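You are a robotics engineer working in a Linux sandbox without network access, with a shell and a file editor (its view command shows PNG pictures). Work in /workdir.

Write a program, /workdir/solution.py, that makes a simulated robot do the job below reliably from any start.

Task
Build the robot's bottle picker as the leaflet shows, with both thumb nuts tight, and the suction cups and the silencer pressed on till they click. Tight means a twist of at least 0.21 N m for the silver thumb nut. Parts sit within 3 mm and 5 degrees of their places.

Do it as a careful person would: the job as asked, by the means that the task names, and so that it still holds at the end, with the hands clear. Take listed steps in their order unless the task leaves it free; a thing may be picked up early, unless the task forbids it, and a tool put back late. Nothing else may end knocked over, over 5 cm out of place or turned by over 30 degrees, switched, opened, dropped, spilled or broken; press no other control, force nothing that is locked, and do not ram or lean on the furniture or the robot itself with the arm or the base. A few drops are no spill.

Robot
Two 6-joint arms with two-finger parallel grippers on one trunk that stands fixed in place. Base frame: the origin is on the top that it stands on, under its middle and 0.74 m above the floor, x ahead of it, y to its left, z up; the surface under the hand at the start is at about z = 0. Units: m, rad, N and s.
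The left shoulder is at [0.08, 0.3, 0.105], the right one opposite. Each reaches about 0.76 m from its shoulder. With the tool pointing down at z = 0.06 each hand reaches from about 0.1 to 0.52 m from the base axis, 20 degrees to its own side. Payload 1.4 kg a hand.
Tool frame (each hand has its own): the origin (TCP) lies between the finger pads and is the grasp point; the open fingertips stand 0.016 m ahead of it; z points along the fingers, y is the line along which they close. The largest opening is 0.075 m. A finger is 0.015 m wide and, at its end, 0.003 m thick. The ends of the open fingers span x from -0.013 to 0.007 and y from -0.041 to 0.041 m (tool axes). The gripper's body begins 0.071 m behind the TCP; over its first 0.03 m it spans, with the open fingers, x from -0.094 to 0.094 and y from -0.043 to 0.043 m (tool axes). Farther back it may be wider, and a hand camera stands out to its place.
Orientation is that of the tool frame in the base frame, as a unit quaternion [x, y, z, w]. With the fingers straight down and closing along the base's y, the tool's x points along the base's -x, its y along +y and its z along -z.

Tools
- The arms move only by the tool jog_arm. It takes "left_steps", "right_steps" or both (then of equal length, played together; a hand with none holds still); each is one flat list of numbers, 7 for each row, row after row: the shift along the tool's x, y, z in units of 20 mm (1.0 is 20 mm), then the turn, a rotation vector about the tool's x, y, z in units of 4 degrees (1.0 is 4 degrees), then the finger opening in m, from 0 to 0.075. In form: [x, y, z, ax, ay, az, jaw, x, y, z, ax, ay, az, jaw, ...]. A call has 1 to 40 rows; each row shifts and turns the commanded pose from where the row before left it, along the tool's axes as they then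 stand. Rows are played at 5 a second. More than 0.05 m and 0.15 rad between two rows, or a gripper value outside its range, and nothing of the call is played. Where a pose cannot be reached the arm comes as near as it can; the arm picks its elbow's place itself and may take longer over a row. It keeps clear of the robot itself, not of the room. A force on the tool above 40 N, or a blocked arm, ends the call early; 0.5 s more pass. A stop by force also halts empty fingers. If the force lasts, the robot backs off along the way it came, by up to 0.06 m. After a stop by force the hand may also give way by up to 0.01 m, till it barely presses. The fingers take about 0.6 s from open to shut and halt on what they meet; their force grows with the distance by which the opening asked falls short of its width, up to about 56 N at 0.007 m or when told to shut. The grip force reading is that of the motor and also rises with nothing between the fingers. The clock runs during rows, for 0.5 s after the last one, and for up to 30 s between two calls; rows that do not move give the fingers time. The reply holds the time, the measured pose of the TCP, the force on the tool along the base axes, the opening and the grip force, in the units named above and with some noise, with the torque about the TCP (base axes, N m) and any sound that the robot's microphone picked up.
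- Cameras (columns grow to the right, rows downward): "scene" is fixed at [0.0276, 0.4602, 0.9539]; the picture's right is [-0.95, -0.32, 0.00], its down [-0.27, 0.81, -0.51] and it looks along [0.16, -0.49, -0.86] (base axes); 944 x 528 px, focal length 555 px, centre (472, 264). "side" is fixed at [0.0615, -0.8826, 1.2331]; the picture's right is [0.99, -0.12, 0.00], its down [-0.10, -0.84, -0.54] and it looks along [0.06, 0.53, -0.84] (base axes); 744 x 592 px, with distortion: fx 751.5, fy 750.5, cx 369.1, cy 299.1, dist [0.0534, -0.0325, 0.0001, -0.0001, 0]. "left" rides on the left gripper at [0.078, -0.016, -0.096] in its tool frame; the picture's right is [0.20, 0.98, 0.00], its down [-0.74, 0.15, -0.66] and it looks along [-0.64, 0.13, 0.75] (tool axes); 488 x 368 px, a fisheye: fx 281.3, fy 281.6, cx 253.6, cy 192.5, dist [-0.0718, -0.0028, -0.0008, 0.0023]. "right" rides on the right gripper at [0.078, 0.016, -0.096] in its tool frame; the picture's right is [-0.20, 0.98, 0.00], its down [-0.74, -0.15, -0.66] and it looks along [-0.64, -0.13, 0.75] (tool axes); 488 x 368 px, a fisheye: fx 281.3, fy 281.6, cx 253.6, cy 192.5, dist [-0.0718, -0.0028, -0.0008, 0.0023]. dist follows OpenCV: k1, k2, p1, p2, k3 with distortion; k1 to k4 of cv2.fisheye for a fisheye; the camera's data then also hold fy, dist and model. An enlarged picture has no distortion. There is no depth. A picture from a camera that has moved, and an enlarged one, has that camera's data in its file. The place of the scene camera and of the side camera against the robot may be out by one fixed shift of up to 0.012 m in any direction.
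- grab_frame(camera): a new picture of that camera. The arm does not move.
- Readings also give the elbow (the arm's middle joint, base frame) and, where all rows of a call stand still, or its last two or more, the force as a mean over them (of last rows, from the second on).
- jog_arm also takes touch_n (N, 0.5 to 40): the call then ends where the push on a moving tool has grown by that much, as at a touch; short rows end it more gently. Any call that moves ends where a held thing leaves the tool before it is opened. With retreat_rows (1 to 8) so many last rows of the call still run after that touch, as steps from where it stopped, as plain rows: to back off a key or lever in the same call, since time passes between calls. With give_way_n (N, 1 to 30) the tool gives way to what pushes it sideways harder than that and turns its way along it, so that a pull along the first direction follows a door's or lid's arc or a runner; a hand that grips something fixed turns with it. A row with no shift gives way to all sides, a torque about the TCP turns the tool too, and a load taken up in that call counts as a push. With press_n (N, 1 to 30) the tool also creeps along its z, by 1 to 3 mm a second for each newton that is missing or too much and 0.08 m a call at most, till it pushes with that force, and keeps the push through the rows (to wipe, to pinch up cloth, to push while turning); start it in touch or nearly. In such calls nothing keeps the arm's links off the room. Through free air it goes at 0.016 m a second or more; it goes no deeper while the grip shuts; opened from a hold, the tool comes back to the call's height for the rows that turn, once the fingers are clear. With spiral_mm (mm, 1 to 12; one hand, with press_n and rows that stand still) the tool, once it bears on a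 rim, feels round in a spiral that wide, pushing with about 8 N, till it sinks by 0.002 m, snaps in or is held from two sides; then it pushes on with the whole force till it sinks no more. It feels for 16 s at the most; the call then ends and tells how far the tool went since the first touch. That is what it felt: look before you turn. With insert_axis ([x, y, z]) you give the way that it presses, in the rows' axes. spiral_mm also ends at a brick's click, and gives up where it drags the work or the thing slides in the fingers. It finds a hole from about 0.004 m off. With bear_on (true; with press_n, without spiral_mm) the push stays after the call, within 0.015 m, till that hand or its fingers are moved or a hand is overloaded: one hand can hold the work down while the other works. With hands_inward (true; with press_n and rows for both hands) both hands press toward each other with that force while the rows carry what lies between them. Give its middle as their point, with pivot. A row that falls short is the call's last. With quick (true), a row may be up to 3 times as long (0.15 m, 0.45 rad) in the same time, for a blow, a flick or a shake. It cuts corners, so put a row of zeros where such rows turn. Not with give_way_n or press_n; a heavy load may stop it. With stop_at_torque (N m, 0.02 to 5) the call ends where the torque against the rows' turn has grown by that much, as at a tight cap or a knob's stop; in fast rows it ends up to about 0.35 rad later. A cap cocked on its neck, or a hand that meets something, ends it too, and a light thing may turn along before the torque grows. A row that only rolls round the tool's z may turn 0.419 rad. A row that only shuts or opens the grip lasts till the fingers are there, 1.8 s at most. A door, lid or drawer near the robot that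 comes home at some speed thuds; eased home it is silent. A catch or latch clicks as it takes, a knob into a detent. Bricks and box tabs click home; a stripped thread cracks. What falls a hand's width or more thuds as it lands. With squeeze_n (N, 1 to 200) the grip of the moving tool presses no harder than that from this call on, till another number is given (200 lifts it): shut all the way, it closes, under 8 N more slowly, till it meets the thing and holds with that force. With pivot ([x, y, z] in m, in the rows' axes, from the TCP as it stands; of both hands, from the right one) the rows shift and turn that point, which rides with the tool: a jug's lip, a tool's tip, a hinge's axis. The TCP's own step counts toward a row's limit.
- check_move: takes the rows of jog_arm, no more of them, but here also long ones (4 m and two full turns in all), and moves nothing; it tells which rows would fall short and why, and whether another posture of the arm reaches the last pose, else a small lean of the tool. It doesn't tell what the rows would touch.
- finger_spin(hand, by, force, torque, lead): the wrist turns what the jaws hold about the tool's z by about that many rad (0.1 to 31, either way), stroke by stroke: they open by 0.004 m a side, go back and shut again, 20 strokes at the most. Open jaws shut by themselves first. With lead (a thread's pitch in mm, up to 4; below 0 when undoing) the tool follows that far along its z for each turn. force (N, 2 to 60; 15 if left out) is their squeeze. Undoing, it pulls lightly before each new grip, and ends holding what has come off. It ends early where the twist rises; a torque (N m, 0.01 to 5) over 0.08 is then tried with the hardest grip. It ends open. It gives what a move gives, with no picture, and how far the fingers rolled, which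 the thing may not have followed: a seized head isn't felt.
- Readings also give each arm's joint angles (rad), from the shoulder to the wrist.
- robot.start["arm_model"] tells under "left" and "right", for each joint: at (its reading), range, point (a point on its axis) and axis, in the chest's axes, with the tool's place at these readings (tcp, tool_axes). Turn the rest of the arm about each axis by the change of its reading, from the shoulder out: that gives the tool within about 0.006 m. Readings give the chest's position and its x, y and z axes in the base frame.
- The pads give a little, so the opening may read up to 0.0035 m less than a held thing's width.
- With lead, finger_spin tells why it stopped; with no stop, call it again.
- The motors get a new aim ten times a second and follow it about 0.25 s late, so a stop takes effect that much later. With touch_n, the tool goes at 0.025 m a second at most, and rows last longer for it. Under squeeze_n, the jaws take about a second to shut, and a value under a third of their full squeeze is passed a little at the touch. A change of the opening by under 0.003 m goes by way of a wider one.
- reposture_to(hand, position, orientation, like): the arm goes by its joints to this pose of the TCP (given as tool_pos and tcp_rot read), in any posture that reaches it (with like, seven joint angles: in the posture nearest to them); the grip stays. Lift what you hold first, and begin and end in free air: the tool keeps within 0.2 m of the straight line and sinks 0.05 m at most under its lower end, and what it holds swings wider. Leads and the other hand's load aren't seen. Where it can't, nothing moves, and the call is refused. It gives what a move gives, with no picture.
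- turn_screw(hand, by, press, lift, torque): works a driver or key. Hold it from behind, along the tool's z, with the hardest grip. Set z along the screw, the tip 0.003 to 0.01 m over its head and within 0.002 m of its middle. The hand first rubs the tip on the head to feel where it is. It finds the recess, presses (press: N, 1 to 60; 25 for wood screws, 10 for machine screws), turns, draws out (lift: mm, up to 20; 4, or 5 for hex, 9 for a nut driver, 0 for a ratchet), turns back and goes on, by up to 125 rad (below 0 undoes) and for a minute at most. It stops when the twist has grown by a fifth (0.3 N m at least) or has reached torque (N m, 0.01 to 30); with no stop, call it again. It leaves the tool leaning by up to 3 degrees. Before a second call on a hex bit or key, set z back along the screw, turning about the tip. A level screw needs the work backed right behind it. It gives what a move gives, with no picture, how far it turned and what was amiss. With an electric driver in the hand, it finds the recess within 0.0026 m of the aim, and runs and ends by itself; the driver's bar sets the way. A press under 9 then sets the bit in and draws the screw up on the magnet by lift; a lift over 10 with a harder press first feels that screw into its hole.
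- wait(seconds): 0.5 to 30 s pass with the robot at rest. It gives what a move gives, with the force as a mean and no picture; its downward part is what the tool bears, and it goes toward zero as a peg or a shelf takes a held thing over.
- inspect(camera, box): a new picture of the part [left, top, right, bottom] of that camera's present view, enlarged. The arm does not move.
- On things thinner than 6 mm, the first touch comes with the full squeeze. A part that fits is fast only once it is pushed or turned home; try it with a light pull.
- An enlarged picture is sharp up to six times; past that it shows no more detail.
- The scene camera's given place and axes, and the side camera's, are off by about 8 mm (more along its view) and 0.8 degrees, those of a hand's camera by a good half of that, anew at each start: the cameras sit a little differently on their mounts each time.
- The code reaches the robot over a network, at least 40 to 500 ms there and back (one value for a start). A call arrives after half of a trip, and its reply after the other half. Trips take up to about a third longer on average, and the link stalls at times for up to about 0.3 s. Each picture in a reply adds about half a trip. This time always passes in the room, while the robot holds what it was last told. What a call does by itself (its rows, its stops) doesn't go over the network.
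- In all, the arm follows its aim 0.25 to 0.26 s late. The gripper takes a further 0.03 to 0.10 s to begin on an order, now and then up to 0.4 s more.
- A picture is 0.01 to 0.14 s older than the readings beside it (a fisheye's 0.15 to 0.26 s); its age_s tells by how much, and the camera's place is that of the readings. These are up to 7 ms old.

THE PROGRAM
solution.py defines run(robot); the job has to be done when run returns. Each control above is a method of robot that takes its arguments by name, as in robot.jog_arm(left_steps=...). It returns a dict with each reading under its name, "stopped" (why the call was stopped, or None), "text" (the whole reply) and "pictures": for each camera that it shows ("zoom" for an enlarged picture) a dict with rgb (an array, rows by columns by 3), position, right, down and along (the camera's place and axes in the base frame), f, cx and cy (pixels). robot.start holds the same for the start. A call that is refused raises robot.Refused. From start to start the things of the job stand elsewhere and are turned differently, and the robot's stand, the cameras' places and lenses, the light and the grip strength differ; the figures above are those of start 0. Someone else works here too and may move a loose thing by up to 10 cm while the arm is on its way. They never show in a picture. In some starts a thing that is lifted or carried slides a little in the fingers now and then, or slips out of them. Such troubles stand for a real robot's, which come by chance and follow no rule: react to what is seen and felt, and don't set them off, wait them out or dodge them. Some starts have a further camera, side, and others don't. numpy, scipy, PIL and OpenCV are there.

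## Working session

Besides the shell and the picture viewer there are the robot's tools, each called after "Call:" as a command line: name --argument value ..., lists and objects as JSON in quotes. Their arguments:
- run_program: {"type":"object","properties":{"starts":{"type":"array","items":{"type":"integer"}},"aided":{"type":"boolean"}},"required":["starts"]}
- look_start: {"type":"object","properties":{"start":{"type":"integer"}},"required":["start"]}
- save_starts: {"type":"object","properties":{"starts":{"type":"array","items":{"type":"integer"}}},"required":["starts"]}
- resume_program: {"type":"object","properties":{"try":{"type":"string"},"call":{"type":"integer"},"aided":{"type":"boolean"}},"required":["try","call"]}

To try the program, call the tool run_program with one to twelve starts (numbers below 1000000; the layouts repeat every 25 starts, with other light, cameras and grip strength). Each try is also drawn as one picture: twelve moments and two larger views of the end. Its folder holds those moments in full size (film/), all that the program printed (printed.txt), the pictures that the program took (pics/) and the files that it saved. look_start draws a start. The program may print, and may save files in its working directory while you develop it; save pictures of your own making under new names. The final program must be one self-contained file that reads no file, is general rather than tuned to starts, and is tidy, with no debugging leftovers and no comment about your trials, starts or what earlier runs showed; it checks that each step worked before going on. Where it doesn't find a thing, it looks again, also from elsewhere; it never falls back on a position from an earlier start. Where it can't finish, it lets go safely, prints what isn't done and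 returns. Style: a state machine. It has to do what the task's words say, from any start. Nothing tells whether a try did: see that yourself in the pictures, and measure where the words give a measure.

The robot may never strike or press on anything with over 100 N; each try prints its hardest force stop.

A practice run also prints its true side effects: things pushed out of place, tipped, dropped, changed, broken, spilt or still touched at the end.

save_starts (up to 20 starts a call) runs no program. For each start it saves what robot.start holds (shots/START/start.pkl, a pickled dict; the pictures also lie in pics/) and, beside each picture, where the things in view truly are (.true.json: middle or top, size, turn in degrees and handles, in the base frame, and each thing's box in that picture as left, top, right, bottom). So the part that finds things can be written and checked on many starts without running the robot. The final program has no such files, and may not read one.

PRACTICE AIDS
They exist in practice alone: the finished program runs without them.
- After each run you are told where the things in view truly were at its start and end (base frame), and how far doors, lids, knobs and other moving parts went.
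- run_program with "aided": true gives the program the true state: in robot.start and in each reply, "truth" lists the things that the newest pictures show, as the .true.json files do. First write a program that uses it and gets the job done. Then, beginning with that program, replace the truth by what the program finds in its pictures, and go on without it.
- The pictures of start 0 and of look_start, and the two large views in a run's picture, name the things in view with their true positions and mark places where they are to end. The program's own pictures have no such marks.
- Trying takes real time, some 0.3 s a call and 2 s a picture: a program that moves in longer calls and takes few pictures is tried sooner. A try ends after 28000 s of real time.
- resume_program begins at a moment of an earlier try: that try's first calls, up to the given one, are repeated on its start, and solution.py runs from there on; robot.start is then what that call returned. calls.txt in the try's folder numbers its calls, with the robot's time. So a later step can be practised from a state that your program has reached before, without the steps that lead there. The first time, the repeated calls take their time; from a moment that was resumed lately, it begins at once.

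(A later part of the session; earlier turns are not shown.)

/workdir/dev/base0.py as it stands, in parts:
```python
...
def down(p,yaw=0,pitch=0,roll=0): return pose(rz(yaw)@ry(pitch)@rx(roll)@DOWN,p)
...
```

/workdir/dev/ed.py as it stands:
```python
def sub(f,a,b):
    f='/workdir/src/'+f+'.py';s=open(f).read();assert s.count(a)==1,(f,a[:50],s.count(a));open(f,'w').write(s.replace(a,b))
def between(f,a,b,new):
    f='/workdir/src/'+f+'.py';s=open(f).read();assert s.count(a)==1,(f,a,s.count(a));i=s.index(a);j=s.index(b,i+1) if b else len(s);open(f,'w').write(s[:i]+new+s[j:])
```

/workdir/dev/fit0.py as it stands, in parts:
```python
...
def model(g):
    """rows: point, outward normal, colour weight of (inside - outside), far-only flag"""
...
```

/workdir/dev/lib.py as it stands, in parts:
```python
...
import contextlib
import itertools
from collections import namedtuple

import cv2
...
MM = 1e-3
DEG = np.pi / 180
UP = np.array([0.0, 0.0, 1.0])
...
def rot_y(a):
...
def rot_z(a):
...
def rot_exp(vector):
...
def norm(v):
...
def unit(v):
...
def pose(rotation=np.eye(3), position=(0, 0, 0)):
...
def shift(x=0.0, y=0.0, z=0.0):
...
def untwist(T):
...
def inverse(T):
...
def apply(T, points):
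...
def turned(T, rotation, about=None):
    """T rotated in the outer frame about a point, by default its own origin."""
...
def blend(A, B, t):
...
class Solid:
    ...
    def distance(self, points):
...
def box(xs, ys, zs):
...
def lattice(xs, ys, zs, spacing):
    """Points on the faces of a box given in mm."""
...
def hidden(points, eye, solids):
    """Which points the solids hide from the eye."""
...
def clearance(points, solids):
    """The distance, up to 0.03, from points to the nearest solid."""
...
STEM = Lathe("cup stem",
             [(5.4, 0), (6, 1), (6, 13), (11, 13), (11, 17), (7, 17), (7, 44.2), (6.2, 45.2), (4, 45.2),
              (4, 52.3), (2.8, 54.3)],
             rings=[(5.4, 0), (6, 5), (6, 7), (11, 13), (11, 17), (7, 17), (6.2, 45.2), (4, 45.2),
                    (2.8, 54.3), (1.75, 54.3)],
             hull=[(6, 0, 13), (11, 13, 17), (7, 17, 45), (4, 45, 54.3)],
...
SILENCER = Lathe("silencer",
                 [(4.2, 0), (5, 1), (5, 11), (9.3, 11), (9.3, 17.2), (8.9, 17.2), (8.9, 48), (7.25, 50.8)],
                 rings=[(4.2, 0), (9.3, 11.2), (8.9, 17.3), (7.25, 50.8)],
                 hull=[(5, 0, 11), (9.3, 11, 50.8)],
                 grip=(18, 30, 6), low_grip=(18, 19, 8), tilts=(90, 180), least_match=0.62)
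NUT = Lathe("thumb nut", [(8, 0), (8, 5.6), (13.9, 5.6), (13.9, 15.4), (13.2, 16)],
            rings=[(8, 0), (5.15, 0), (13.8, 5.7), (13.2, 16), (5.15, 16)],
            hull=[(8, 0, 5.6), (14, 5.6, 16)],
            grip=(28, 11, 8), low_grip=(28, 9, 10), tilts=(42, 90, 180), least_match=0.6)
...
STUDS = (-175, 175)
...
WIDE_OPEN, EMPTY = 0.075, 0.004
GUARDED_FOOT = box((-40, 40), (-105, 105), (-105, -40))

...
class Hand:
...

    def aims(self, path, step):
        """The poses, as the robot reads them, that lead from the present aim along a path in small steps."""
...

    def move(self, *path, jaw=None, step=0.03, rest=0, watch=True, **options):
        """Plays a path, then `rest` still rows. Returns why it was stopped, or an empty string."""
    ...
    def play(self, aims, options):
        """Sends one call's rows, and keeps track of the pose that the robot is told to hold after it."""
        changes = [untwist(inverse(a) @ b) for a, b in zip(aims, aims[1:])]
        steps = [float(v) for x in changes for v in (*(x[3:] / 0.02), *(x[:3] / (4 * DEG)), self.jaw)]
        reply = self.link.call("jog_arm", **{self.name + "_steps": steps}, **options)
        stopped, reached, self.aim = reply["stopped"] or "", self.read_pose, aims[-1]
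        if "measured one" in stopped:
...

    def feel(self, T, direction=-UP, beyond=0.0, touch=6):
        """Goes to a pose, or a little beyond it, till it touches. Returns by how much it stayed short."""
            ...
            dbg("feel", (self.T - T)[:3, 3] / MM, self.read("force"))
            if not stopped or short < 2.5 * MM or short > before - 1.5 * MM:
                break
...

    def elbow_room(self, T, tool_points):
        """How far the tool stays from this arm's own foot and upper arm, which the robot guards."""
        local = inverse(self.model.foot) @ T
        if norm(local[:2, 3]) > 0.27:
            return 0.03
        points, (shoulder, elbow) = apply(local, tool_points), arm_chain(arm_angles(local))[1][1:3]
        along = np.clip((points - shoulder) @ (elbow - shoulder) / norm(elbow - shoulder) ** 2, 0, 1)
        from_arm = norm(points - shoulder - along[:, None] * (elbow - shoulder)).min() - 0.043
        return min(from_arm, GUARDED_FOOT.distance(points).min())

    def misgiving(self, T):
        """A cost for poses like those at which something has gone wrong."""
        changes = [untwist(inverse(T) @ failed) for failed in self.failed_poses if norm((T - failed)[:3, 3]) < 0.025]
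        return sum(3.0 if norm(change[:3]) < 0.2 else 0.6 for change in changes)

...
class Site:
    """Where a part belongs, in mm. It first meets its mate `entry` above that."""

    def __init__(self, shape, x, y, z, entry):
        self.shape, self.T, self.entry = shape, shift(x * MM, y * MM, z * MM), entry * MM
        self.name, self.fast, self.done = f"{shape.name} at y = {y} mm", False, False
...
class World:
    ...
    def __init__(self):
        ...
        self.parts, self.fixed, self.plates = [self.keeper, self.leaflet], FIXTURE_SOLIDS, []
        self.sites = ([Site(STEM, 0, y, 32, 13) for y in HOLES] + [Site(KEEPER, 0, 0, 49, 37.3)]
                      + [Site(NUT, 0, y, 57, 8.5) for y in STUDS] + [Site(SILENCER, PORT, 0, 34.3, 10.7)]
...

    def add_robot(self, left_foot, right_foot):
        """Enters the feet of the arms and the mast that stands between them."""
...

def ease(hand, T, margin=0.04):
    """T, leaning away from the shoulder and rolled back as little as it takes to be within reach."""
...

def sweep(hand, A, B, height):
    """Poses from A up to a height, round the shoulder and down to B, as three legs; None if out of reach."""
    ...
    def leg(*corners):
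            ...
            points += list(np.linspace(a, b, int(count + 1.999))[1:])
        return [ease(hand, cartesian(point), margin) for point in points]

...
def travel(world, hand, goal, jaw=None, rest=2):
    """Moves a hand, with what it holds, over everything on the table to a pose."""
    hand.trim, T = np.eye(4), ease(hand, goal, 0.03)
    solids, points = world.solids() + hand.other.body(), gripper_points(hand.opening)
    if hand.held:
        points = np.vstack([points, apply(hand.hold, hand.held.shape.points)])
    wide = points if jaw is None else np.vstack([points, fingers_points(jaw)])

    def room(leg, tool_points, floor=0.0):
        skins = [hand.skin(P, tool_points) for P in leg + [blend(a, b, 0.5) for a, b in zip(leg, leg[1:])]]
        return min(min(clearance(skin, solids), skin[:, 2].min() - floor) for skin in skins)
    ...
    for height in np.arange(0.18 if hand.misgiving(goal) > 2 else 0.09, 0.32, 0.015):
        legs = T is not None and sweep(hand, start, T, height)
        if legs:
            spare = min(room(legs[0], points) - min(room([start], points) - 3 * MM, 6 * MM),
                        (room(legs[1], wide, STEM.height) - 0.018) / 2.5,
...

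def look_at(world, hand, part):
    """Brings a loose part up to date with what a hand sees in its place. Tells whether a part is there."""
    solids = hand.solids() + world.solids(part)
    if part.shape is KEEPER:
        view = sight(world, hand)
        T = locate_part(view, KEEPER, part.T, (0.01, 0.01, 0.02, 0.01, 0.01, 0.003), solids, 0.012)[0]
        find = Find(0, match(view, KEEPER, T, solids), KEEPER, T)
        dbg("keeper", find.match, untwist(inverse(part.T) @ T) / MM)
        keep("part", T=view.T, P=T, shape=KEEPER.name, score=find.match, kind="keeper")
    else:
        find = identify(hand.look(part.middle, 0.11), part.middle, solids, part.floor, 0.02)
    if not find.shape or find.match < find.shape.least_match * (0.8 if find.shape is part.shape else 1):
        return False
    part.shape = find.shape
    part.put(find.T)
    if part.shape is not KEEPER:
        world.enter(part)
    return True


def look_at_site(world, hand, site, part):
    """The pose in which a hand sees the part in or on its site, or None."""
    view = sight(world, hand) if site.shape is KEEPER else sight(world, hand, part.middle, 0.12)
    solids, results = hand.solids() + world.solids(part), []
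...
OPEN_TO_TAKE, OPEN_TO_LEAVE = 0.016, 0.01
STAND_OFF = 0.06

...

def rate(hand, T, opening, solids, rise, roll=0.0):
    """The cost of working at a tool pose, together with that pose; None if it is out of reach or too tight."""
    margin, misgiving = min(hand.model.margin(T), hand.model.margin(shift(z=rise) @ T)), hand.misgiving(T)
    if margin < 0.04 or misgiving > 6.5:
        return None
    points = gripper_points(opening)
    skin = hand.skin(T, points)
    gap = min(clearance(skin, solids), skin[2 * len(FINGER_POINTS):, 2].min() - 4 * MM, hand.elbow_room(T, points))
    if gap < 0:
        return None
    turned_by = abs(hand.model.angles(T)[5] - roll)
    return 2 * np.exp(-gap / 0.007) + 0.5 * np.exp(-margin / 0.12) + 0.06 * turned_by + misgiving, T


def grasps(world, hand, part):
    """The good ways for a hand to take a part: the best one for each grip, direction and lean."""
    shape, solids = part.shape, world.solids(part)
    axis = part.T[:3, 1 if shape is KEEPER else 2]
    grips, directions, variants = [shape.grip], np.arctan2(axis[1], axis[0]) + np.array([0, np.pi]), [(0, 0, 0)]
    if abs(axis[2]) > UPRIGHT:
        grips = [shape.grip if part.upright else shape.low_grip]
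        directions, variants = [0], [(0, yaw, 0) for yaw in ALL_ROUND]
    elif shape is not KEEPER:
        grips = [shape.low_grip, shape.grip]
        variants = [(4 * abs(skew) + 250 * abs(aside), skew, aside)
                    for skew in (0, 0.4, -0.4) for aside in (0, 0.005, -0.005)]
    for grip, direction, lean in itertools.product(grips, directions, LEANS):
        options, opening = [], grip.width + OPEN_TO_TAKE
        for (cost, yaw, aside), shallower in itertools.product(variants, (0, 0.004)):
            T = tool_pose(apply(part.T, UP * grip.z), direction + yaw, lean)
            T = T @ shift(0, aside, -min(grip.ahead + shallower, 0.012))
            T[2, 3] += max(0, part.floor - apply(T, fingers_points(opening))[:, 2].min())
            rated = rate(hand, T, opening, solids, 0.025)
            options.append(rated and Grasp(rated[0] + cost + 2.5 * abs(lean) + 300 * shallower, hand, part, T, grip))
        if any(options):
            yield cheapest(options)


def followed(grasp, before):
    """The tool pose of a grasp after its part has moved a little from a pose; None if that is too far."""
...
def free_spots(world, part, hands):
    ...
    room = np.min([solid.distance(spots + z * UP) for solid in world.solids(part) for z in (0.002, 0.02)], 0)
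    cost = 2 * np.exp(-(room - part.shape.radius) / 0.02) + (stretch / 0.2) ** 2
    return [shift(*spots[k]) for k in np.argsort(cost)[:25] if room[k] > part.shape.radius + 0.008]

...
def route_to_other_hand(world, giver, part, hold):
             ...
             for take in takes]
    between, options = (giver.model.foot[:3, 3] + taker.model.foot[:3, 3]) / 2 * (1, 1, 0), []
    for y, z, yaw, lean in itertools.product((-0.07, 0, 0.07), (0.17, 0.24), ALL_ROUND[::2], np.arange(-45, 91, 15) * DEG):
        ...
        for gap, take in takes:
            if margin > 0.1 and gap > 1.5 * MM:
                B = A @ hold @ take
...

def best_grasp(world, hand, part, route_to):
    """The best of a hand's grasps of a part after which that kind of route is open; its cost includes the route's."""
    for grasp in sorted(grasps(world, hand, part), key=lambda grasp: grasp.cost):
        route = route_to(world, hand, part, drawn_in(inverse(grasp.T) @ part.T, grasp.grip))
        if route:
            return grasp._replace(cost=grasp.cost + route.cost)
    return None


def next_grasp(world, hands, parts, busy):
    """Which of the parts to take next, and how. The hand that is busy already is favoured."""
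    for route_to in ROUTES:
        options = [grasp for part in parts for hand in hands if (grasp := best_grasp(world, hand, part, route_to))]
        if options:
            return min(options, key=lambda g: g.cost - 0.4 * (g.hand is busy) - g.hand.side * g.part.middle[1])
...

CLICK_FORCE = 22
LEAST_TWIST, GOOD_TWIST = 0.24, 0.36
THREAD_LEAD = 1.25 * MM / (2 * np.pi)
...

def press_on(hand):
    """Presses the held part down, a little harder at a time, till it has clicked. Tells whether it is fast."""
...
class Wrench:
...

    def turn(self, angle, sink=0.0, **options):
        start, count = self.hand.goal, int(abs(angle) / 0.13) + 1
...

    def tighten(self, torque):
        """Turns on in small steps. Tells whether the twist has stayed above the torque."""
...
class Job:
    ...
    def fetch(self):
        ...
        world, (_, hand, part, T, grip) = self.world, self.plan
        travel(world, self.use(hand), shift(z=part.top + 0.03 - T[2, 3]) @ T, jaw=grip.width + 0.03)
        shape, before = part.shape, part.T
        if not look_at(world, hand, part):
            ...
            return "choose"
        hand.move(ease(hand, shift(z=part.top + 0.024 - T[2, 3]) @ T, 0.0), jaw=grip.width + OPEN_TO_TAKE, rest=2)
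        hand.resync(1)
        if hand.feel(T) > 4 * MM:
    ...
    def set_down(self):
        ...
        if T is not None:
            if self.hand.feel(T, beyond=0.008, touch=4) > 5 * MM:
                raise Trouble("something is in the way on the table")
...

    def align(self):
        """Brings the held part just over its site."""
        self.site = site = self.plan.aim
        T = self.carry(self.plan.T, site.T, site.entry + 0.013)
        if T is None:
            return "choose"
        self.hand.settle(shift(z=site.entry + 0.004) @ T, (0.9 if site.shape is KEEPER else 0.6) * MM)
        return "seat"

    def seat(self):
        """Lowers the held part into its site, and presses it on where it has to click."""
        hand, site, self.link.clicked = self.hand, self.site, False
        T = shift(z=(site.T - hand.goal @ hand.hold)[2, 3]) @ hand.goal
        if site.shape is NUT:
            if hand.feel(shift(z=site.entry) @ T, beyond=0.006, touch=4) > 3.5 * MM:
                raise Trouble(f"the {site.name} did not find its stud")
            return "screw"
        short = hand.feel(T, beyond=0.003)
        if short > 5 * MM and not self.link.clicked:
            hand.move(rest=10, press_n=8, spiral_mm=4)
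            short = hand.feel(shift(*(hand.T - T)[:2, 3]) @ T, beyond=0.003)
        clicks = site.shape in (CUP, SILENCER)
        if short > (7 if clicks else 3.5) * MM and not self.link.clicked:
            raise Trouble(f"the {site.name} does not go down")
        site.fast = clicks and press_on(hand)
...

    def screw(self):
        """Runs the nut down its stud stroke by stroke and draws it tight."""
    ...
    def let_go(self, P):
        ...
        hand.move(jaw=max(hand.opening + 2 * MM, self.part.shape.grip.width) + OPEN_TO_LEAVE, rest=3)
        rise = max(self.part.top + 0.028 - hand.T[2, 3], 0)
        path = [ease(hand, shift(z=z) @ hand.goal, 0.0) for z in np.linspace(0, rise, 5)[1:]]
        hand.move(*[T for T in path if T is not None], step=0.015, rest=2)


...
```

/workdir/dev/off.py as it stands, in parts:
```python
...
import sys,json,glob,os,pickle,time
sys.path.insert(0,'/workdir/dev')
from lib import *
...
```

```bash
cd /workdir/dev && cat > /tmp/t4.py <<'EOF'
import sys;sys.path.insert(0,'/workdir/dev')
from off import *
import re
G=pickle.load(open('/workdir/runs/015_start9/guard.pkl','rb'))
def parts(loc,jaw,r=.043):
    P=gripper_points(jaw);pts=apply(loc,P);q=arm_angles(loc);sh,el=arm_chain(q)[1][1:3]
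    al=np.clip((pts-sh)@(el-sh)/norm(el-sh)**2,0,1);fa=norm(pts-sh-al[:,None]*(el-sh))-r;ff=GUARDED_FOOT.distance(pts)
    return fa,ff,P,pts,q
for k,A,B,jaw,t,x in G:
    if k=='nut':
        fa,ff,*_=parts(B,jaw);print(x,round(min(fa.min(),ff.min())*1e3),'OK' if 'every row' in t else re.findall(r'short by ([\d.]+)',t),end='; ')
print()
D=[];O=[]
for k,A,B,jaw,t,x in G:
    m=re.search(r"row 2 \(row 2: the arm would meet the robot's body; short by ([\d.]+)",t)
    if k!='nut' and m and 'row 1' not in t:
        T=shift(*unit((A-B)[:3,3])*float(m[1]))@B
        (D if k=='own' else O).append((T,jaw,x))
print(len(D),len(O),set(re.sub(r'[\d.]+','',t)[:110] for *_,t,x in G))
rows=[]
for T,jaw,_ in D:
    fa,ff,P,pts,q=parts(T,jaw);i=fa.argmin();u=(pts[i]-arm_chain(q)[1][1])@(rot_z(q[0])@rot_y(q[1]))
    rows.append((fa.min()*1e3,ff.min()*1e3,*P[i]*1e3,*u*1e3))
rows=np.array(rows);m=rows[:,:2].min(1);print(np.percentile(m,[0,5,25,50,75,95,100]))
for r in rows[np.argsort(rows[:,7])][::5]:print(r.round().astype(int))
print([round(GUARDED_FOOT.distance(apply(inverse(x)@T,gripper_points(j))).min()*1e3) for T,j,x in O])
pickle.dump((D,O),open('/tmp/gd.pkl','wb'))
EOF
python3 /tmp/t4.py
```

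```text
(0, 45) -8 OK; (0, 60) -9 ['0.006']; (0, 75) -7 ['0.006']; (0, 90) -11 ['0.012']; (0, 255) -8 ['0.014']; (0, 270) -8 ['0.01']; (0, 285) -8 OK; (15, 75) -9 ['0.007']; (15, 90) -10 ['0.01']; (15, 255) -9 ['0.013']; (15, 270) -11 ['0.016']; (-15, 45) -6 ['0.008']; (-15, 60) 4 OK; (-15, 75) -4 OK; (-15, 90) -7 ['0.009']; (-15, 255) -7 ['0.009']; (-15, 270) -1 OK; (-15, 285) 1 OK; (-15, 300) -10 OK; (25, 75) -10 ['0.006']; (25, 255) -8 ['0.011']; (25, 270) -11 ['0.017']; (-25, 45) -5 ['0.015']; (-25, 60) 6 OK; (-25, 75) 4 OK; (-25, 90) -6 ['0.005']; (-25, 255) -10 OK; (-25, 270) 8 OK; (-25, 285) 3 OK; (-25, 300) -10 OK; (-35, 0) -8 OK; (-35, 45) -7 ['0.012']; (-35, 60) 2 ['0.006']; (-35, 75) 9 OK; (-35, 90) -1 OK; (-35, 255) -9 OK; (-35, 270) 7 OK; (-35, 285) -1 OK; (-35, 300) -11 OK; (-35, 330) -11 OK; (-35, 345) -6 OK; (-45, 0) 2 OK; (-45, 15) -3 OK; (-45, 30) -9 OK; (-45, 45) -7 OK; (-45, 60) -1 ['0.005']; (-45, 75) 1 ['0.007']; (-45, 90) 3 ['0.004']; (-45, 255) -10 ['0.009']; (-45, 270) 0 OK; (-45, 285) -3 OK; (-45, 300) -8 OK; (-45, 315) -8 OK; (-45, 330) 0 OK; (-45, 345) 4 OK; (-55, 0) 9 OK; (-55, 15) 5 OK; (-55, 30) -2 OK; (-55, 45) -5 OK; (-55, 60) -3 OK; (-55, 75) -4 ['0.009']; (-55, 90) -6 ['0.018']; (-55, 255) -11 ['0.011']; (-55, 270) -3 OK; (-55, 285) -3 OK; (-55, 300) -4 OK; (-55, 315) 0 OK; (-55, 330) 7 OK; (-55, 345) 10 OK; 
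189 30 {"right hand would fall short: row ,  (row : the arm would meet the robot's body; short by  m and  rad; no clear", 'every row is in reach', "right hand would fall short: row  (row : the arm would meet the robot's body; short by  m and  rad; no clear p", 'right hand would fall short: row ,  (row : joint  at its end ( is at the shoulder); short by  m and  rad; no c', 'right hand would fall short: row ,  (row : joint  at its end ( is at the shoulder); short by  m and  rad; anot'}
[-42.04 -31.32 -19.71 -11.27  -3.4    3.86   9.96]
[ 24 -11  -5  53 -71  44 -35 -36]
[ 22  -8 -26  48 -69  55 -11 -32]
[ 18  -3 -44  48 -69  55   2 -27]
[  2   9 -16 -53 -71  38  -6 -24]
[ -2  23   6 -52 -61  34   3 -23]
[ -3  19   6  52 -61  30 -17 -20]
[ -5  18   6 -43 -14  31  -8 -19]
[-17  14  52 -36 -76   9  16 -18]
[ -6   2  10  48 -87  33  -3 -16]
[  4   8   6 -54 -41  44  -3 -16]
[ -7   0   6  43 -31  33   5 -14]
[-19   4  52 -36 -92  11  17 -13]
[ -8 -13   6  51 -51  32   5 -13]
[-10   9  52 -36 -92  17  26 -12]
[ -1  20   6  34 -41  39 -11 -10]
[-11  13 -22  59 -61  22 -21  -9]
[-24  10  68 -36 -92   0  17  -8]
[-19  27  52 -36 -76  10  21  -6]
[ -4  14   6  51 -51  34 -18  -5]
[ -1 -13  10 -48 -69  40  13  -4]
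[  3  -6   6 -51 -51  34  30  -1]
[   7   27  100  -18 -109   48  -11    0]
[ -6  40 100   0 -76  37  -1   1]
[-30   2  68 -36 -92   5  11   4]
[ -21    7  100  -36 -125   21   -4    6]
[-14  24  52  36 -76  19 -22  12]
[-20   2  52 -36 -76  14  18  16]
[-14  25 100  18 -76  29   1  19]
[ 14  -5  68 -36 -76  36  44  22]
[ -7  18 100  18 -76  36   4  27]
[-38  18  68 -36 -76   5   1  30]
[-10  56 100  36 -76  31 -11  34]
[-15   8 100  36 -76  23 -15  39]
[-18   9 100   0 -76  24  -6  47]
[ -9  13  68  36 -76  23 -25  51]
[-15  64 100  18 -76  26   8  56]
[-27  15 100   0 -76  14   6  69]
[-28  32 100  36 -76  14   6  90]
[-3, 2, 28, 13, 8, 15, 12, -4, 1, 2, 9, 12, -10, 10, 12, 1, 1, 2, 4, -2, 14, 16, 0, 1, 17, 1, 3, -6, 9, 5]
```

```bash
cd /workdir/dev && cat > /tmp/t5.py <<'EOF'
import sys;sys.path.insert(0,'/workdir/dev')
from off import *
D,O=pickle.load(open('/tmp/gd.pkl','rb'))
U=lattice((-1000,1000),(-1000,1000),(-1000,1000),600)
def room(x,T,jaw,detail=False):
    r,z0,fx,fz,cx,cy,cz,hx,hy,hz,ra,pad=x
    cam=(U*(hx,hy,hz)+(cx,cy,cz))*MM
    groups=[fingers_points(jaw),lattice(*BODY[0],15),lattice(*BODY[2],20),cam];q=arm_angles(T);sh,el=arm_chain(q)[1][1:3];out=[]
    for k,P in enumerate(groups):
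        pts=apply(T,P);al=np.clip((pts-sh)@(el-sh)/norm(el-sh)**2,0,1);fa=norm(pts-sh-al[:,None]*(el-sh))-ra*MM
        c=sh+z0*MM*UP;fm=norm(pts-c)-r*MM
        ff=np.max([abs(pts[:,0])-fx*MM,abs(pts[:,1])-.105,pts[:,2]-fz*MM],0)
        out.append([fa.min(),fm.min(),ff.min()])
    out=np.array(out);out[0]-=pad*MM
    return np.unravel_index(out.argmin(),out.shape) if detail else out.min()*1e3
x0=np.array([45,-15,40,-40,78,16,-96,15,15,15,35,0.]);sg=np.array([20,20,10,20,30,20,30,15,15,15,15,5])
s=least_squares(lambda x:np.r_[[room(x,T,j) for T,j,_ in D],3*(x-x0)/sg],x0,loss='soft_l1',f_scale=2,max_nfev=25,diff_step=None)
print(s.x);r=s.fun[:len(D)];print(np.percentile(r,[0,5,25,50,75,95,100]))
import collections
C=collections.defaultdict(list)
for (T,j,_),e in zip(D,r):C[tuple(map(int,room(s.x,T,j,True)))].append(round(e))
for k in sorted(C):print(k,sorted(C[k]))
EOF
time python3 /tmp/t5.py
```

```text
[  32.94   31.27   42.45  -33.57   86.06   19.66 -142.45   16.57   20.89    9.74   43.79  -18.2 ]
[-16.07  -9.79  -3.03  -0.02   3.97  10.6   22.51]
(0, 0) [-3]
(0, 1) [-3]
(0, 2) [-14, -10, -9, -8, -8, -8, -7, -5, -5, -3, -3, -2, -1, -1, -1, -1, -1, 0, 0, 0, 1, 1, 1, 2, 2, 2, 2, 5, 7, 8, 11, 11, 12, 13, 13, 14, 22, 23]
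(1, 0) [-16, -11, -10, -8, -8, -8, -8, -7, -6, -5, -4, -4, -4, -3, -3, -3, -2, -2, -2, -2, -2, -1, -1, -1, -1, -1, -1, -1, 0, 0, 0, 0, 1, 1, 1, 1, 1, 1, 2, 3, 4, 4, 4, 4, 4, 5, 5, 5, 5, 6, 6, 7, 9, 9, 9, 10, 15]
(1, 1) [-13, -10, -6, -5, -4, -4, -4, -4, -2, -1, -1, -1, 0, 0, 1, 1, 3, 3, 3, 5, 5, 6, 8, 8, 9, 10]
(1, 2) [-3, -1]
(3, 0) [-13, -11, -10, -10, -9, -8, -7, -7, -5, -4, -4, -4, -4, -3, -3, -3, -2, -2, -2, -1, -1, -1, -1, -1, -1, -1, -1, 0, 0, 0, 0, 0, 0, 0, 0, 0, 1, 1, 1, 1, 2, 2, 3, 3, 3, 3, 3, 3, 4, 4, 4, 4, 4, 4, 4, 5, 6, 6, 6, 8, 8, 10, 14, 14]
real	0m22.035s
user	0m21.742s
sys	0m0.055s
```

```bash
cd /workdir && dev/seg.sh 014_start2 139 150 200; dev/seg.sh 014_start2 186 194 200; cd dev; cat > /tmp/t6.py <<'EOF'
import sys;sys.path.insert(0,'/workdir/dev')
from off import *
for run,n,s in(('014_start2',146,'lay_down'),('014_start2',192,'hand_over'),('014_start3',194,'hand_over'),('014_start6',196,'hand_over')):
    j=job_at(run,n,s);h=j.hand;hold=h.hold;shape=STEM
    print(hold[:3,2],apply(hold,UP*.015)*1e3,apply(inverse(hold), UP * shape.low_grip.ahead)*1e3)
    fingers = gripper_points(shape.grip.width + OPEN_TO_TAKE)
    top = UP * (shape.grip.z + shape.grip.ahead + 0.15 * shape.height)
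    takes = [tool_pose(top, yaw + np.arctan2(hold[1, 1], hold[1, 0])) for yaw in ALL_ROUND]
    print([round(1e3*clearance(apply(hold @ take, fingers), gripper_solids(shape.low_grip.width) + BODY_SOLIDS),1).item() for take in takes])
L=load('014_start8')
print([round(sum(np.reshape(L[n][2]['right_steps'],(-1,7))[:,5])*4*DEG,1).item() for n in range(298,460) if 'stop_at_torque' in L[n][2]])
EOF
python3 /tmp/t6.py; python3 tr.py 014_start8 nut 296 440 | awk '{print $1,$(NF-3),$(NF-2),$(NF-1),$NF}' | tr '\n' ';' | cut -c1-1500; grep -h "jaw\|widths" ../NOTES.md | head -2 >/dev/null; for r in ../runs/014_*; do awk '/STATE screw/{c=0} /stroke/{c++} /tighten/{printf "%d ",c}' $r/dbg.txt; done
```

```text
[139] sight right 212 0.8 [ 3.8  -2.07  4.04 -0.82  0.3   0.88]
[139] check cup stem at y = -25 mm 0.84 [ 1.6  -0.05 -0.    0.32  0.06 -0.27]
[139] STATE choose right 250.1
[139] grasp left 3.42 [ 97.18 318.88   9.74] [-0.32  0.64 -0.18 -0.47 -0.    0.29]
[139] STATE fetch right 250.1
[142] identify [ 97.18 318.88   9.74] ('cup stem', 0.71, array([ 97.72, 318.2 ,   9.35]), 98)
[144] feel [ 1.51 -1.11 -1.59] [ 0.5 -1.   0.5]
[145] settle [ 0.13 -0.51 -1.58] 0.95
[146] shut 20.2 [ 0.2  0.2 -0.7]
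[146] STATE choose left 268.2
[146] STATE lay_down left 268.2
[148]    >> jog_arm {'touch_n': 4} ["stopped in row 11 (left hand): the force on the tool changed by as much as was asked; the commanded pose now lies on the row's line, as far along as the tool got"]
[148] feel [ 0.46 -0.11  0.4 ] [-0.2 -0.4  1.1]
[150] STATE choose left 279.6
[150] grasp left 2.95 [-19.55 579.95   9.98] [ 0.28  0.17  0.5  -0.68  0.01 -1.31]
[150] STATE fetch left 279.6
[186] identify [-24.66 519.11  14.  ] ('cup stem', 0.62, array([-20.15, 580.87,   9.78]), 98)
[186] parts [(' cup', [-177, -14, 12]), (' nut', [-156, -144, 7]), (' nut', [-159, 51, 8]), (' cup', [-201, -260, 11]), (' cup', [-4, -412, 13]), (' cup', [78, -258, 12]), (' cup', [50, -120, 11]), ('
[186] STATE choose left 363.4
[186] grasp left 2.94 [-20.15 580.87   9.78] [ 0.28  0.17  0.51 -0.68  0.01 -1.33]
[186] STATE fetch left 363.4
[188] identify [-20.15 580.87   9.78] ('cup stem', 0.47, array([-19.36, 579.45,   9.47]), 98)
[190] feel [-1.13  0.38  2.09] [-0.6 -0.1 -0.4]
[191] settle [-0.2  -0.21  0.  ] 0.29
[192] shut 20.3 [-0.6  0.   0.9]
[192] STATE choose left 378.7
[192] STATE hand_over left 378.7
[194] hold cup stem [0.68 0.65] 0.68 [-0.01 -0.52  2.05 -0.5   0.52 -0.43]
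[-0.99  0.    0.14] [-0.06  0.    5.32] [ 1.67 -0.   15.18]
[1.1, 0.8, -2.8, -1.6, -2.1, -2.1, -1.1, -2.1, -2.1, -1.6, -2.8, 0.8, 1.1, -0.9, -2.4, -1.7, -2.4, -2.3, -1.4, -2.3, -2.4, -1.7, -2.4, -0.9]
[ 0.99 -0.    0.15] [0.03 0.   6.8 ] [ 0.2  0.  15. ]
[8.7, 6.7, 6.1, 6.1, 6.0, 6.1, 6.8, 6.1, 6.0, 6.1, 6.1, 6.7, 8.7, 6.8, 6.1, 6.0, 6.2, 6.1, 6.7, 6.1, 6.2, 6.0, 6.1, 6.8]
[0.99 0.   0.15] [-0.95  0.    9.92] [-3.03 -0.02 15.5 ]
[8.7, 8.4, 6.9, 5.4, 5.5, 5.9, 5.8, 5.9, 5.5, 5.4, 6.9, 8.4, 8.7, 8.4, 7.2, 5.6, 5.5, 5.9, 5.7, 5.9, 5.5, 5.6, 7.2, 8.4]
[ 0.99 -0.    0.16] [-0.05 -0.    6.59] [ 0.4   0.   15.11]
[8.7, 6.6, 5.9, 5.8, 6.0, 5.9, 6.6, 5.9, 6.0, 5.8, 5.9, 6.6, 8.7, 6.8, 5.9, 5.8, 6.0, 5.8, 6.5, 5.8, 6.0, 5.8, 5.9, 6.8]
297 0. -175. 72.] 0;336 0. -175. 71.] 0;401 0. -175. 70.] 0;409 0. -175. 69.] 0;413 0. -175. 68.] 0;417 0. -175. 67.] 0;426 0. -175. 66.] 0;430 0. -175. 65.] 0;
9 9 9 9 9 0 9 9 9 14 14 9 9 10 9 9 9 10 9 9 9 9 Traceback (most recent call last):
  File "/tmp/t6.py", line 11, in <module>
    print([round(sum(np.reshape(L[n][2]['right_steps'],(-1,7))[:,5])*4*DEG,1).item() for n in range(298,460) if 'stop_at_torque' in L[n][2]])
                                ~~~~~~~^^^^^^^^^^^^^^^
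KeyError: 'right_steps'
```

```bash
cd /workdir && cat > /tmp/e1.py <<'EOF'
exec(open('/workdir/dev/ed.py').read())
# ---- hand
sub('d_hand','GUARDED_FOOT = box((-40, 40), (-105, 105), (-105, -40))','GUARDED_FOOT, SAFE_ROOM = box((-40, 40), (-105, 105), (-105, -40)), 0.017')
between('d_hand','    def aims(self, path, step):','    def move(','''    def as_read(self, T):
        """A true tool pose as the robot would read it."""
        return self.root @ arm_chain(self.model.angles(inverse(self.trim) @ T))[0]

    def aims(self, path, step):
        """The poses, as the robot reads them, that lead from the present aim along a path in small steps."""
        aims = [self.aim]
        for T in path:
            start, goal = aims[-1], self.as_read(T)
            whole = untwist(inverse(start) @ goal)
            count = int(max(norm(whole[:3]) / 0.145, norm(whole[3:]) / step)) + 1
            aims += [blend(start, goal, (k + 1) / count) for k in range(count)]
        return aims

    def rows(self, aims, jaw):
        changes = [untwist(inverse(a) @ b) for a, b in zip(aims, aims[1:])]
        return {self.name + "_steps": [float(v) for x in changes for v in (*(x[3:] / 0.02), *(x[:3] / (4 * DEG)), jaw)]}

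    def may_work_at(self, T, opening, rise):
        """Whether the robot lets the hand come down to a pose. Close to its own body, it is asked."""
        levels = [shift(z=rise * k) @ T for k in (1, 0.5, 0)]
        if all(self.elbow_room(P, gripper_points(opening)) > SAFE_ROOM for P in levels):
            return True
        way = [self.root @ arm_chain(angles)[0] for angles in np.linspace(self.angles, self.model.angles(levels[0]), 5)]
        trials = [self.as_read(shift(*rot_z(a)[0] * 2 * MM) @ P) for P in levels for a in np.arange(4) * np.pi / 2]
        text = self.link.call("check_move", **self.rows([self.aim] + way + trials, opening))["text"]
        short = re.search(r"fall short: rows? ([\\d, ]+)", text)
        return not short or int(re.findall(r"\\d+", short[1])[-1]) <= len(way)

''')
sub('d_hand','''        changes = [untwist(inverse(a) @ b) for a, b in zip(aims, aims[1:])]
        steps = [float(v) for x in changes for v in (*(x[3:] / 0.02), *(x[:3] / (4 * DEG)), self.jaw)]
        reply = self.link.call("jog_arm", **{self.name + "_steps": steps}, **options)
''','''        reply = self.link.call("jog_arm", **self.rows(aims, self.jaw), **options)
''')
between('d_hand','    def elbow_room(','    def misgiving','''    def elbow_room(self, T, tool_points):
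        """About how far the tool stays from the feet and the upper arms, which the robot guards."""
        room = 0.03
        for hand in (self, self.other):
            local = inverse(hand.model.foot) @ T
            if norm(local[:2, 3]) < 0.27:
                shoulder, elbow = arm_chain(arm_angles(local) if hand is self else np.zeros(6))[1][1:3]
                points = apply(local, tool_points)
                along = np.clip((points - shoulder) @ (elbow - shoulder) / norm(elbow - shoulder) ** 2, 0, 1)
                from_arm = norm(points - shoulder - along[:, None] * (elbow - shoulder)).min() - 0.043
                room = min(room, from_arm, GUARDED_FOOT.distance(points).min())
        return room

''')
sub('a_base','import itertools\n','import itertools\nimport re\n')
# ---- world
between('e_world','def ease(hand','def sweep','''def ease(hand, T, margin=0.04, tool_points=None):
    """T, leaning away from the shoulder and rolled back as little as it takes to be within reach.

    With tool points, it is also shifted till they stay clear of the robot's body.
    """
    out, away = ((T - arm.model.foot)[:3, 3] * (1, 1, 0) for arm in (hand, hand.other))
    lean = rot_exp(unit(np.cross(out, UP)) * 2 * DEG)
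    for _ in range(40):
        if tool_points is not None and hand.elbow_room(T, tool_points) < SAFE_ROOM:
            T = shift(*unit(min(out, away, key=norm)) * 0.004) @ T
        elif hand.model.margin(T) > margin:
            return T
        else:
            roll = hand.model.angles(T)[5]
            T = turned(T, lean) @ pose(rot_z(np.sign(roll) * (abs(roll) > 1.85) * 2 * DEG))
    return None


''')
sub('e_world','def sweep(hand, A, B, height):','def sweep(hand, A, B, height, tool_points):')
sub('e_world','return [ease(hand, cartesian(point), margin) for point in points]','return [ease(hand, cartesian(point), margin, tool_points) for point in points]')
sub('e_world','''    hand.trim, T = np.eye(4), ease(hand, goal, 0.03)
    solids, points''','''    solids, points''')
sub('e_world','''np.vstack([points, fingers_points(jaw)])

''','''np.vstack([points, fingers_points(jaw)])
    hand.trim, T = np.eye(4), ease(hand, goal, 0.03, wide)

''')
sub('e_world','sweep(hand, start, T, height)','sweep(hand, start, T, height, wide)')
sub('e_world','room(legs[0], points) -','room([start] + legs[0][1:], points) -')
between('e_world','def look_at(world','def look_at_site','''def look_at(world, hand, part):
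    """Brings a loose part up to date with what a hand sees in its place. Tells whether a part is there."""
    solids, shape = hand.solids() + world.solids(part), part.shape
    view = sight(world, hand) if shape is KEEPER else hand.look(part.middle, 0.11)
    turn = (0.015, 0.015, 0.02) if part.upright else (0.05, 0.05, 0.1)
    T = locate_part(view, shape, part.T, (*turn, 0.01, 0.01, 0.0025), solids, 0.01)[0]
    score = match(view, shape, T, solids, 0.2)
    dbg("track", shape.name, score, untwist(T @ inverse(part.T))[:3] / DEG, (apply(T, UP * shape.height / 2) - part.middle) / MM)
    keep("part", T=view.T, P=T, shape=shape.name, score=score, kind="track")
    if shape is not KEEPER:
        find = identify(view, part.middle, solids, part.floor, 0.02)
        if find.shape and find.match > max(score, find.shape.least_match * (0.8 if find.shape is shape else 1)):
            _, score, shape, T = find
    if score < 0.6 * shape.least_match:
        return False
    part.shape = shape
    part.put(T)
    if shape is not KEEPER:
        world.enter(part)
    return True


''')
# ---- plan
between('f_plan','def rate(hand','def followed(', '''def rate(hand, T, opening, solids, rise, roll=0.0):
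    """The cost of working at a tool pose, together with that pose; None if it is out of reach or too tight."""
    margin, misgiving = min(hand.model.margin(T), hand.model.margin(shift(z=rise) @ T)), hand.misgiving(T)
    if margin < 0.04 or misgiving > 6.5:
        return None
    points = gripper_points(opening)
    skin = hand.skin(T, points)
    gap = min(clearance(skin, solids), skin[2 * len(FINGER_POINTS):, 2].min() - 4 * MM,
              hand.elbow_room(T, points) + 3 * MM)
    if gap < 0:
        return None
    turned_by = abs(hand.model.angles(T)[5] - roll)
    return 2 * np.exp(-gap / 0.007) + 0.5 * np.exp(-margin / 0.12) + 0.06 * turned_by + misgiving, T


def grasps(world, hand, part):
    """The ways for a hand to take a part, the best first."""
    shape, solids, options = part.shape, world.solids(part), []
    axis = part.T[:3, 1 if shape is KEEPER else 2]
    grips, yaws = [shape.grip], np.arctan2(axis[1], axis[0]) + np.array([0, np.pi])
    skews = asides = [0]
    if abs(axis[2]) > UPRIGHT:
        grips, yaws = [shape.grip if part.upright else shape.low_grip], ALL_ROUND
    elif shape is not KEEPER:
        grips, skews, asides = [shape.low_grip, shape.grip], (0, 0.4, -0.4), (0, 0.005, -0.005)
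    for grip, yaw, lean, skew, aside, shallower in itertools.product(grips, yaws, LEANS, skews, asides, (0, 0.004)):
        T, opening = tool_pose(apply(part.T, UP * grip.z), yaw + skew, lean), grip.width + OPEN_TO_TAKE
        T = T @ shift(0, aside, -min(grip.ahead + shallower, 0.012))
        T[2, 3] += max(0, part.floor - apply(T, fingers_points(opening))[:, 2].min())
        rated = rate(hand, T, opening, solids, 0.025)
        if rated:
            awkward = 2.5 * abs(lean) + 4 * abs(skew) + 250 * abs(aside) + 300 * shallower
            options.append(Grasp(rated[0] + awkward, hand, part, T, grip))
    eyes = np.array([(grasp.T @ hand.model.mount)[:3, 3] + 0.04 * UP for grasp in options])
    return sorted((grasp._replace(cost=grasp.cost + 1.5 * blind)
                   for grasp, blind in zip(options, hidden(eyes, part.middle, solids))), key=lambda grasp: grasp.cost)


''')
between('f_plan','def best_grasp(','def next_grasp','''def best_grasp(world, hand, part, route_to):
    """The best of a hand's grasps of a part after which that kind of route is open; its cost includes the route's."""
    routes = {}
    for grasp in grasps(world, hand, part):
        hold = drawn_in(inverse(grasp.T) @ part.T, grasp.grip)
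        kind = (grasp.grip, *hold[:3, 2].round(1))
        if kind not in routes:
            routes[kind] = route_to(world, hand, part, hold)
        if routes[kind] and hand.may_work_at(grasp.T, grasp.grip.width + OPEN_TO_TAKE, part.top + OVER - grasp.T[2, 3]):
            return grasp._replace(cost=grasp.cost + routes[kind].cost)
    return None


''')
sub('f_plan','STAND_OFF = 0.06','OVER, STAND_OFF = 0.023, 0.06')
sub('f_plan','''    cost = 2 * np.exp(-(room - part.shape.radius) / 0.02) + (stretch / 0.2) ** 2
''','''    cost = 2 * np.exp(-(room - part.shape.radius) / 0.02) + (stretch / 0.2) ** 2 + 1.5 * norm(spots)
''')
between('f_plan','    top = UP * (shape.grip.z','    between, options','''    takes = [tool_pose(UP * (shape.grip.z + shape.grip.ahead + k * shape.height), yaw + np.arctan2(hold[1, 1], hold[1, 0]))
             for yaw in ALL_ROUND for k in [0.15 if hold[0, 2] > 0 else 0.2]]
    takes = [(clearance(apply(hold @ take, fingers), gripper_solids(shape.low_grip.width) + BODY_SOLIDS), take)
             for take in takes]
''')
sub('f_plan','''    takes = [tool_pose(UP * (shape.grip.z + shape.grip.ahead + k * shape.height), yaw + np.arctan2(hold[1, 1], hold[1, 0]))
             for yaw in ALL_ROUND for k in [0.15 if hold[0, 2] > 0 else 0.2]]
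''','''    top = UP * (shape.grip.z + shape.grip.ahead + (0.15 if hold[0, 2] > 0 else 0.19) * shape.height)
    takes = [tool_pose(top, yaw + np.arctan2(hold[1, 1], hold[1, 0])) for yaw in ALL_ROUND]
''')
sub('f_plan','gap > 1.5 * MM','gap > (0.5 if giver.held else 2) * MM')
# ---- job
sub('g_job','jaw=grip.width + 0.03)\n        shape, before','jaw=grip.width + OPEN_TO_TAKE)\n        shape, before')
sub('g_job','''        hand.move(ease(hand, shift(z=part.top + 0.024 - T[2, 3]) @ T, 0.0), jaw=grip.width + OPEN_TO_TAKE, rest=2)
''','''        hand.move(*straight_up(hand, T, part.top + OVER)[-1:], step=0.015, rest=2)
''')
sub('g_job','''        rise = max(self.part.top + 0.028 - hand.T[2, 3], 0)
        path = [ease(hand, shift(z=z) @ hand.goal, 0.0) for z in np.linspace(0, rise, 5)[1:]]
        hand.move(*[T for T in path if T is not None], step=0.015, rest=2)
''','''        hand.move(*straight_up(hand, hand.goal, self.part.top + OVER + 5 * MM), step=0.015, rest=2)
''')
sub('e_world','def sweep(','''def straight_up(hand, T, height):
    """Poses that lead from T up to a height, as far as they are within reach."""
    path = [ease(hand, shift(z=z) @ T, 0.0) for z in np.linspace(0, max(height - T[2, 3], 0), 5)[1:]]
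    return [P for P in path if P is not None]


def sweep(''')
between('g_job','    def turn(self, angle','    def tighten','''    def turn(self, angle, sink=0.0, press=0.0, **options):
        """Turns about the stud, sinking as it goes, and by `press` more in the middle of the turn."""
        start, count = self.hand.goal, int(abs(angle) / 0.13) + 1
        return self.hand.move(*[shift(z=-sink * t - press * np.sin(np.pi * t)) @ turned(start, rot_z(angle * t), self.axis)
                                for t in np.arange(1, count + 1) / count], **options)

    def stroke(self):
        """Runs the nut down as far as the wrist goes. Tells whether it still runs free."""
        angle = self.room(-1)
        return not self.turn(angle, -angle * THREAD_LEAD, 2 * MM, stop_at_torque=0.25)

''')
sub('g_job','''            if self.hand.feel(T, beyond=0.008, touch=4) > 5 * MM:''','''            if self.hand.feel(T, beyond=0.008, touch=4) > 0.014:''')
between('g_job','    def align(self):','    def screw(self):','''    def align(self):
        """Brings the held part just over its site."""
        self.site = site = self.plan.aim
        T = self.carry(self.plan.T, site.T, site.entry + 0.013)
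        if T is None:
            return "choose"
        self.hand.settle(shift(z=site.entry + 0.004) @ T, (0.9 if site.shape is KEEPER else 0.6) * MM)
        return "seat"

    def seat(self):
        """Lowers the held part into its site, and presses it on where it has to click."""
        hand, site, self.link.clicked = self.hand, self.site, False
        if not lower_into(hand, site):
            raise Trouble(f"the {site.name} does not go down")
        if site.shape is NUT:
            return "screw"
        if site.shape in (CUP, SILENCER):
            site.fast = press_on(hand)
            if not site.fast:
                raise Trouble(f"the {site.name} did not click")
        self.let_go(site.T)
        return "check"

''')
sub('g_job','def press_on(hand):','''def lower_into(hand, site):
    """Lowers the held part. Where it lands on the rim, it is lifted and tried a little aside. Tells whether it is in."""
    def height():
        return (hand.T @ hand.hold - site.T)[2, 3]

    centred = shift(*(site.T - hand.T @ hand.hold)[:3, 3]) @ hand.T
    for attempt, (x, y) in enumerate(HUNT):
        if attempt:
            hand.move(shift(z=site.entry + 0.003 - height()) @ hand.goal, step=0.008, rest=2)
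            hand.settle(shift(x, y, site.entry + 0.003) @ centred, 0.6 * MM, 3)
        hand.feel(shift(z=(site.T - hand.goal @ hand.hold)[2, 3]) @ hand.goal, beyond=0.003, enough=site.caught)
        if hand.link.clicked or height() < site.caught:
            return True
        if height() > site.entry + 0.003:
            break
    return False


def press_on(hand):''')
sub('g_job','CLICK_FORCE = 22\n','HUNT = np.array([(0, 0), (0, 0), (1.4, 0), (0, 1.4), (0, -1.4), (-1.4, 0)]) * MM\nCLICK_FORCE = 22\n')
sub('d_hand','def feel(self, T, direction=-UP, beyond=0.0, touch=6):','def feel(self, T, direction=-UP, beyond=0.0, touch=6, enough=2.5 * MM):')
sub('d_hand','short < 2.5 * MM or','short < enough or')
sub('e_world','''It first meets its mate `entry` above that."""

    def __init__(self, shape, x, y, z, entry):
        self.shape, self.T, self.entry = shape, shift(x * MM, y * MM, z * MM), entry * MM''','''It first meets its mate `entry` above that, and is `caught` by it lower down."""

    def __init__(self, shape, x, y, z, entry, caught):
        self.shape, self.T, self.entry, self.caught = shape, shift(x * MM, y * MM, z * MM), entry * MM, caught * MM''')
between('e_world','        self.sites = (','    def add_robot','''        self.sites = ([Site(STEM, 0, y, 32, 13, 3.5) for y in HOLES] + [Site(KEEPER, 0, 0, 49, 37.3, 3.5)]
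                      + [Site(NUT, 0, y, 57, 8.5, 11) for y in STUDS] + [Site(SILENCER, PORT, 0, 34.3, 10.7, 7)]
                      + [Site(CUP, 0, y, 77.3, 9, 5.5) for y in HOLES])

''')
EOF
python3 /tmp/e1.py && python3 dev/build.py dev; for r in runs/014_*; do awk '/STATE seat/{s=1;line=""} /STATE (check|recover|screw)/{if(s)print name,line;s=0} / hold /{name=substr($3,1,4)} s&&/snap/{line=line" S"} s&&/ feel /{gsub(/[][]/," ");line=line" f"$5} s&&/ press /{line=line" p"$4}' $r/dbg.txt; done | grep -v "^cup" | sort | awk '{printf "%s; ",$0}' | cut -c1-4200
```

```text
keep  f-0.03; keep  f-0.23; keep  f-0.57; keep  f-0.74; keep  f-0.77; keep  f-0.84; keep  f-0.96; keep  f-1.23; keep  f0.13; keep  f0.48; sile  S f-0.3 p5.1 p8.5; sile  S f-0.73 p5.3 p10.6; sile  S f-0.78 p6.2 p8.2; sile  S f-1.04 p4.9 p7.8; sile  S f-2.56 p4.9 p10.4; sile  S f0.13 p6.9 p11.0; sile  S f0.86 p4.0 p8.5; sile  f-1.06 S p3.6 p6.6 p10.6; sile  f10.23 f11.11 f10.55 f10.73; sile  f9.74 S f-1.19 p4.0 p6.9 p10.0; suct  S f-0.01 p7.6; suct  S f-0.02 p5.7 p12.5; suct  S f-0.04 p6.1 p11.2; suct  S f-0.04 p8.7; suct  S f-0.06 p5.6 p10.7; suct  S f-0.07 p8.0; suct  S f-0.11 p5.7 p12.6; suct  S f-0.14 p5.0 p7.2; suct  S f-0.16 p2.5 p9.7; suct  S f-0.2 p3.8 p10.7; suct  S f-0.24 p6.3 p10.0; suct  S f-0.24 p6.9 p11.0; suct  S f-0.28 p6.1 p9.0; suct  S f-0.29 p4.1 p12.2; suct  S f-0.32 p9.6; suct  S f-0.33 p10.1; suct  S f-0.33 p6.5 p13.3; suct  S f-0.34 p8.3; suct  S f-0.36 p4.2 p9.0; suct  S f-0.36 p6.5 p10.2; suct  S f-0.37 p5.4 p10.9; suct  S f-0.39 p4.8 p12.7; suct  S f-0.39 p6.1 p8.0; suct  S f-0.4 p4.4 p8.2; suct  S f-0.47 p12.0; suct  S f-0.5 p4.9 p12.1; suct  S f-0.55 p5.9 p12.3; suct  S f-0.62 p4.0 p5.1 p11.9; suct  S f-0.68 p5.2 p10.1; suct  S f-0.68 p6.1 p11.2; suct  S f-0.79 p0.7 p2.0 p4.4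 p6.6 p8.0; suct  S f-0.81 p1.6 p6.6 p7.1; suct  S f-0.84 p7.8; suct  S f-0.9 p6.3 p9.9; suct  S f-1.01 p6.0 p8.1; suct  S f-1.05 p5.2 p9.9; suct  S f-1.11 p0.8 p1.6 p1.4 p4.8 p2.8 p7.6; suct  S f-1.37 p3.5 p6.9 p9.8; suct  S f-1.37 p5.0 p7.5; suct  S f-1.43 p4.7 p11.2; suct  S f-1.53 p6.7 p12.5; suct  S f-1.94 p5.2 p12.7; suct  S f0.04 p9.1; suct  S f0.08 p3.2 p7.0; suct  S f0.1 p8.1; suct  S f0.15 p4.2 p11.2; suct  S f0.18 p6.3 p11.0; suct  S f0.27 p6.0 p10.3; suct  S f0.62 p4.0 p6.6 p10.8; suct  f14.11 f15.11 f9.72 f10.18; suct  f5.26 S f-0.14 p5.6 p9.1; suct  f5.68 S f-0.5 p5.6 p8.0; suct  f7.01 S f-0.48 p6.6 p12.5; suct  f8.19 S f-0.29 p3.3 p11.0; suct  f8.7 f8.7 S f-0.28 p8.9; thum  f-0.85; thum  f-0.94; thum  f-1.02; thum  f-1.09; thum  f-1.37; thum  f-1.41; thum  f-1.5; thum  f-1.54; thum  f-1.58; thum  f-1.7; thum  f-1.72; thum  f-1.75; thum  f-1.79; thum  f-1.87; thum  f-1.95; thum  f-2.02; thum  f-2.32; thum  f-2.48; thum  f-2.81; 
```

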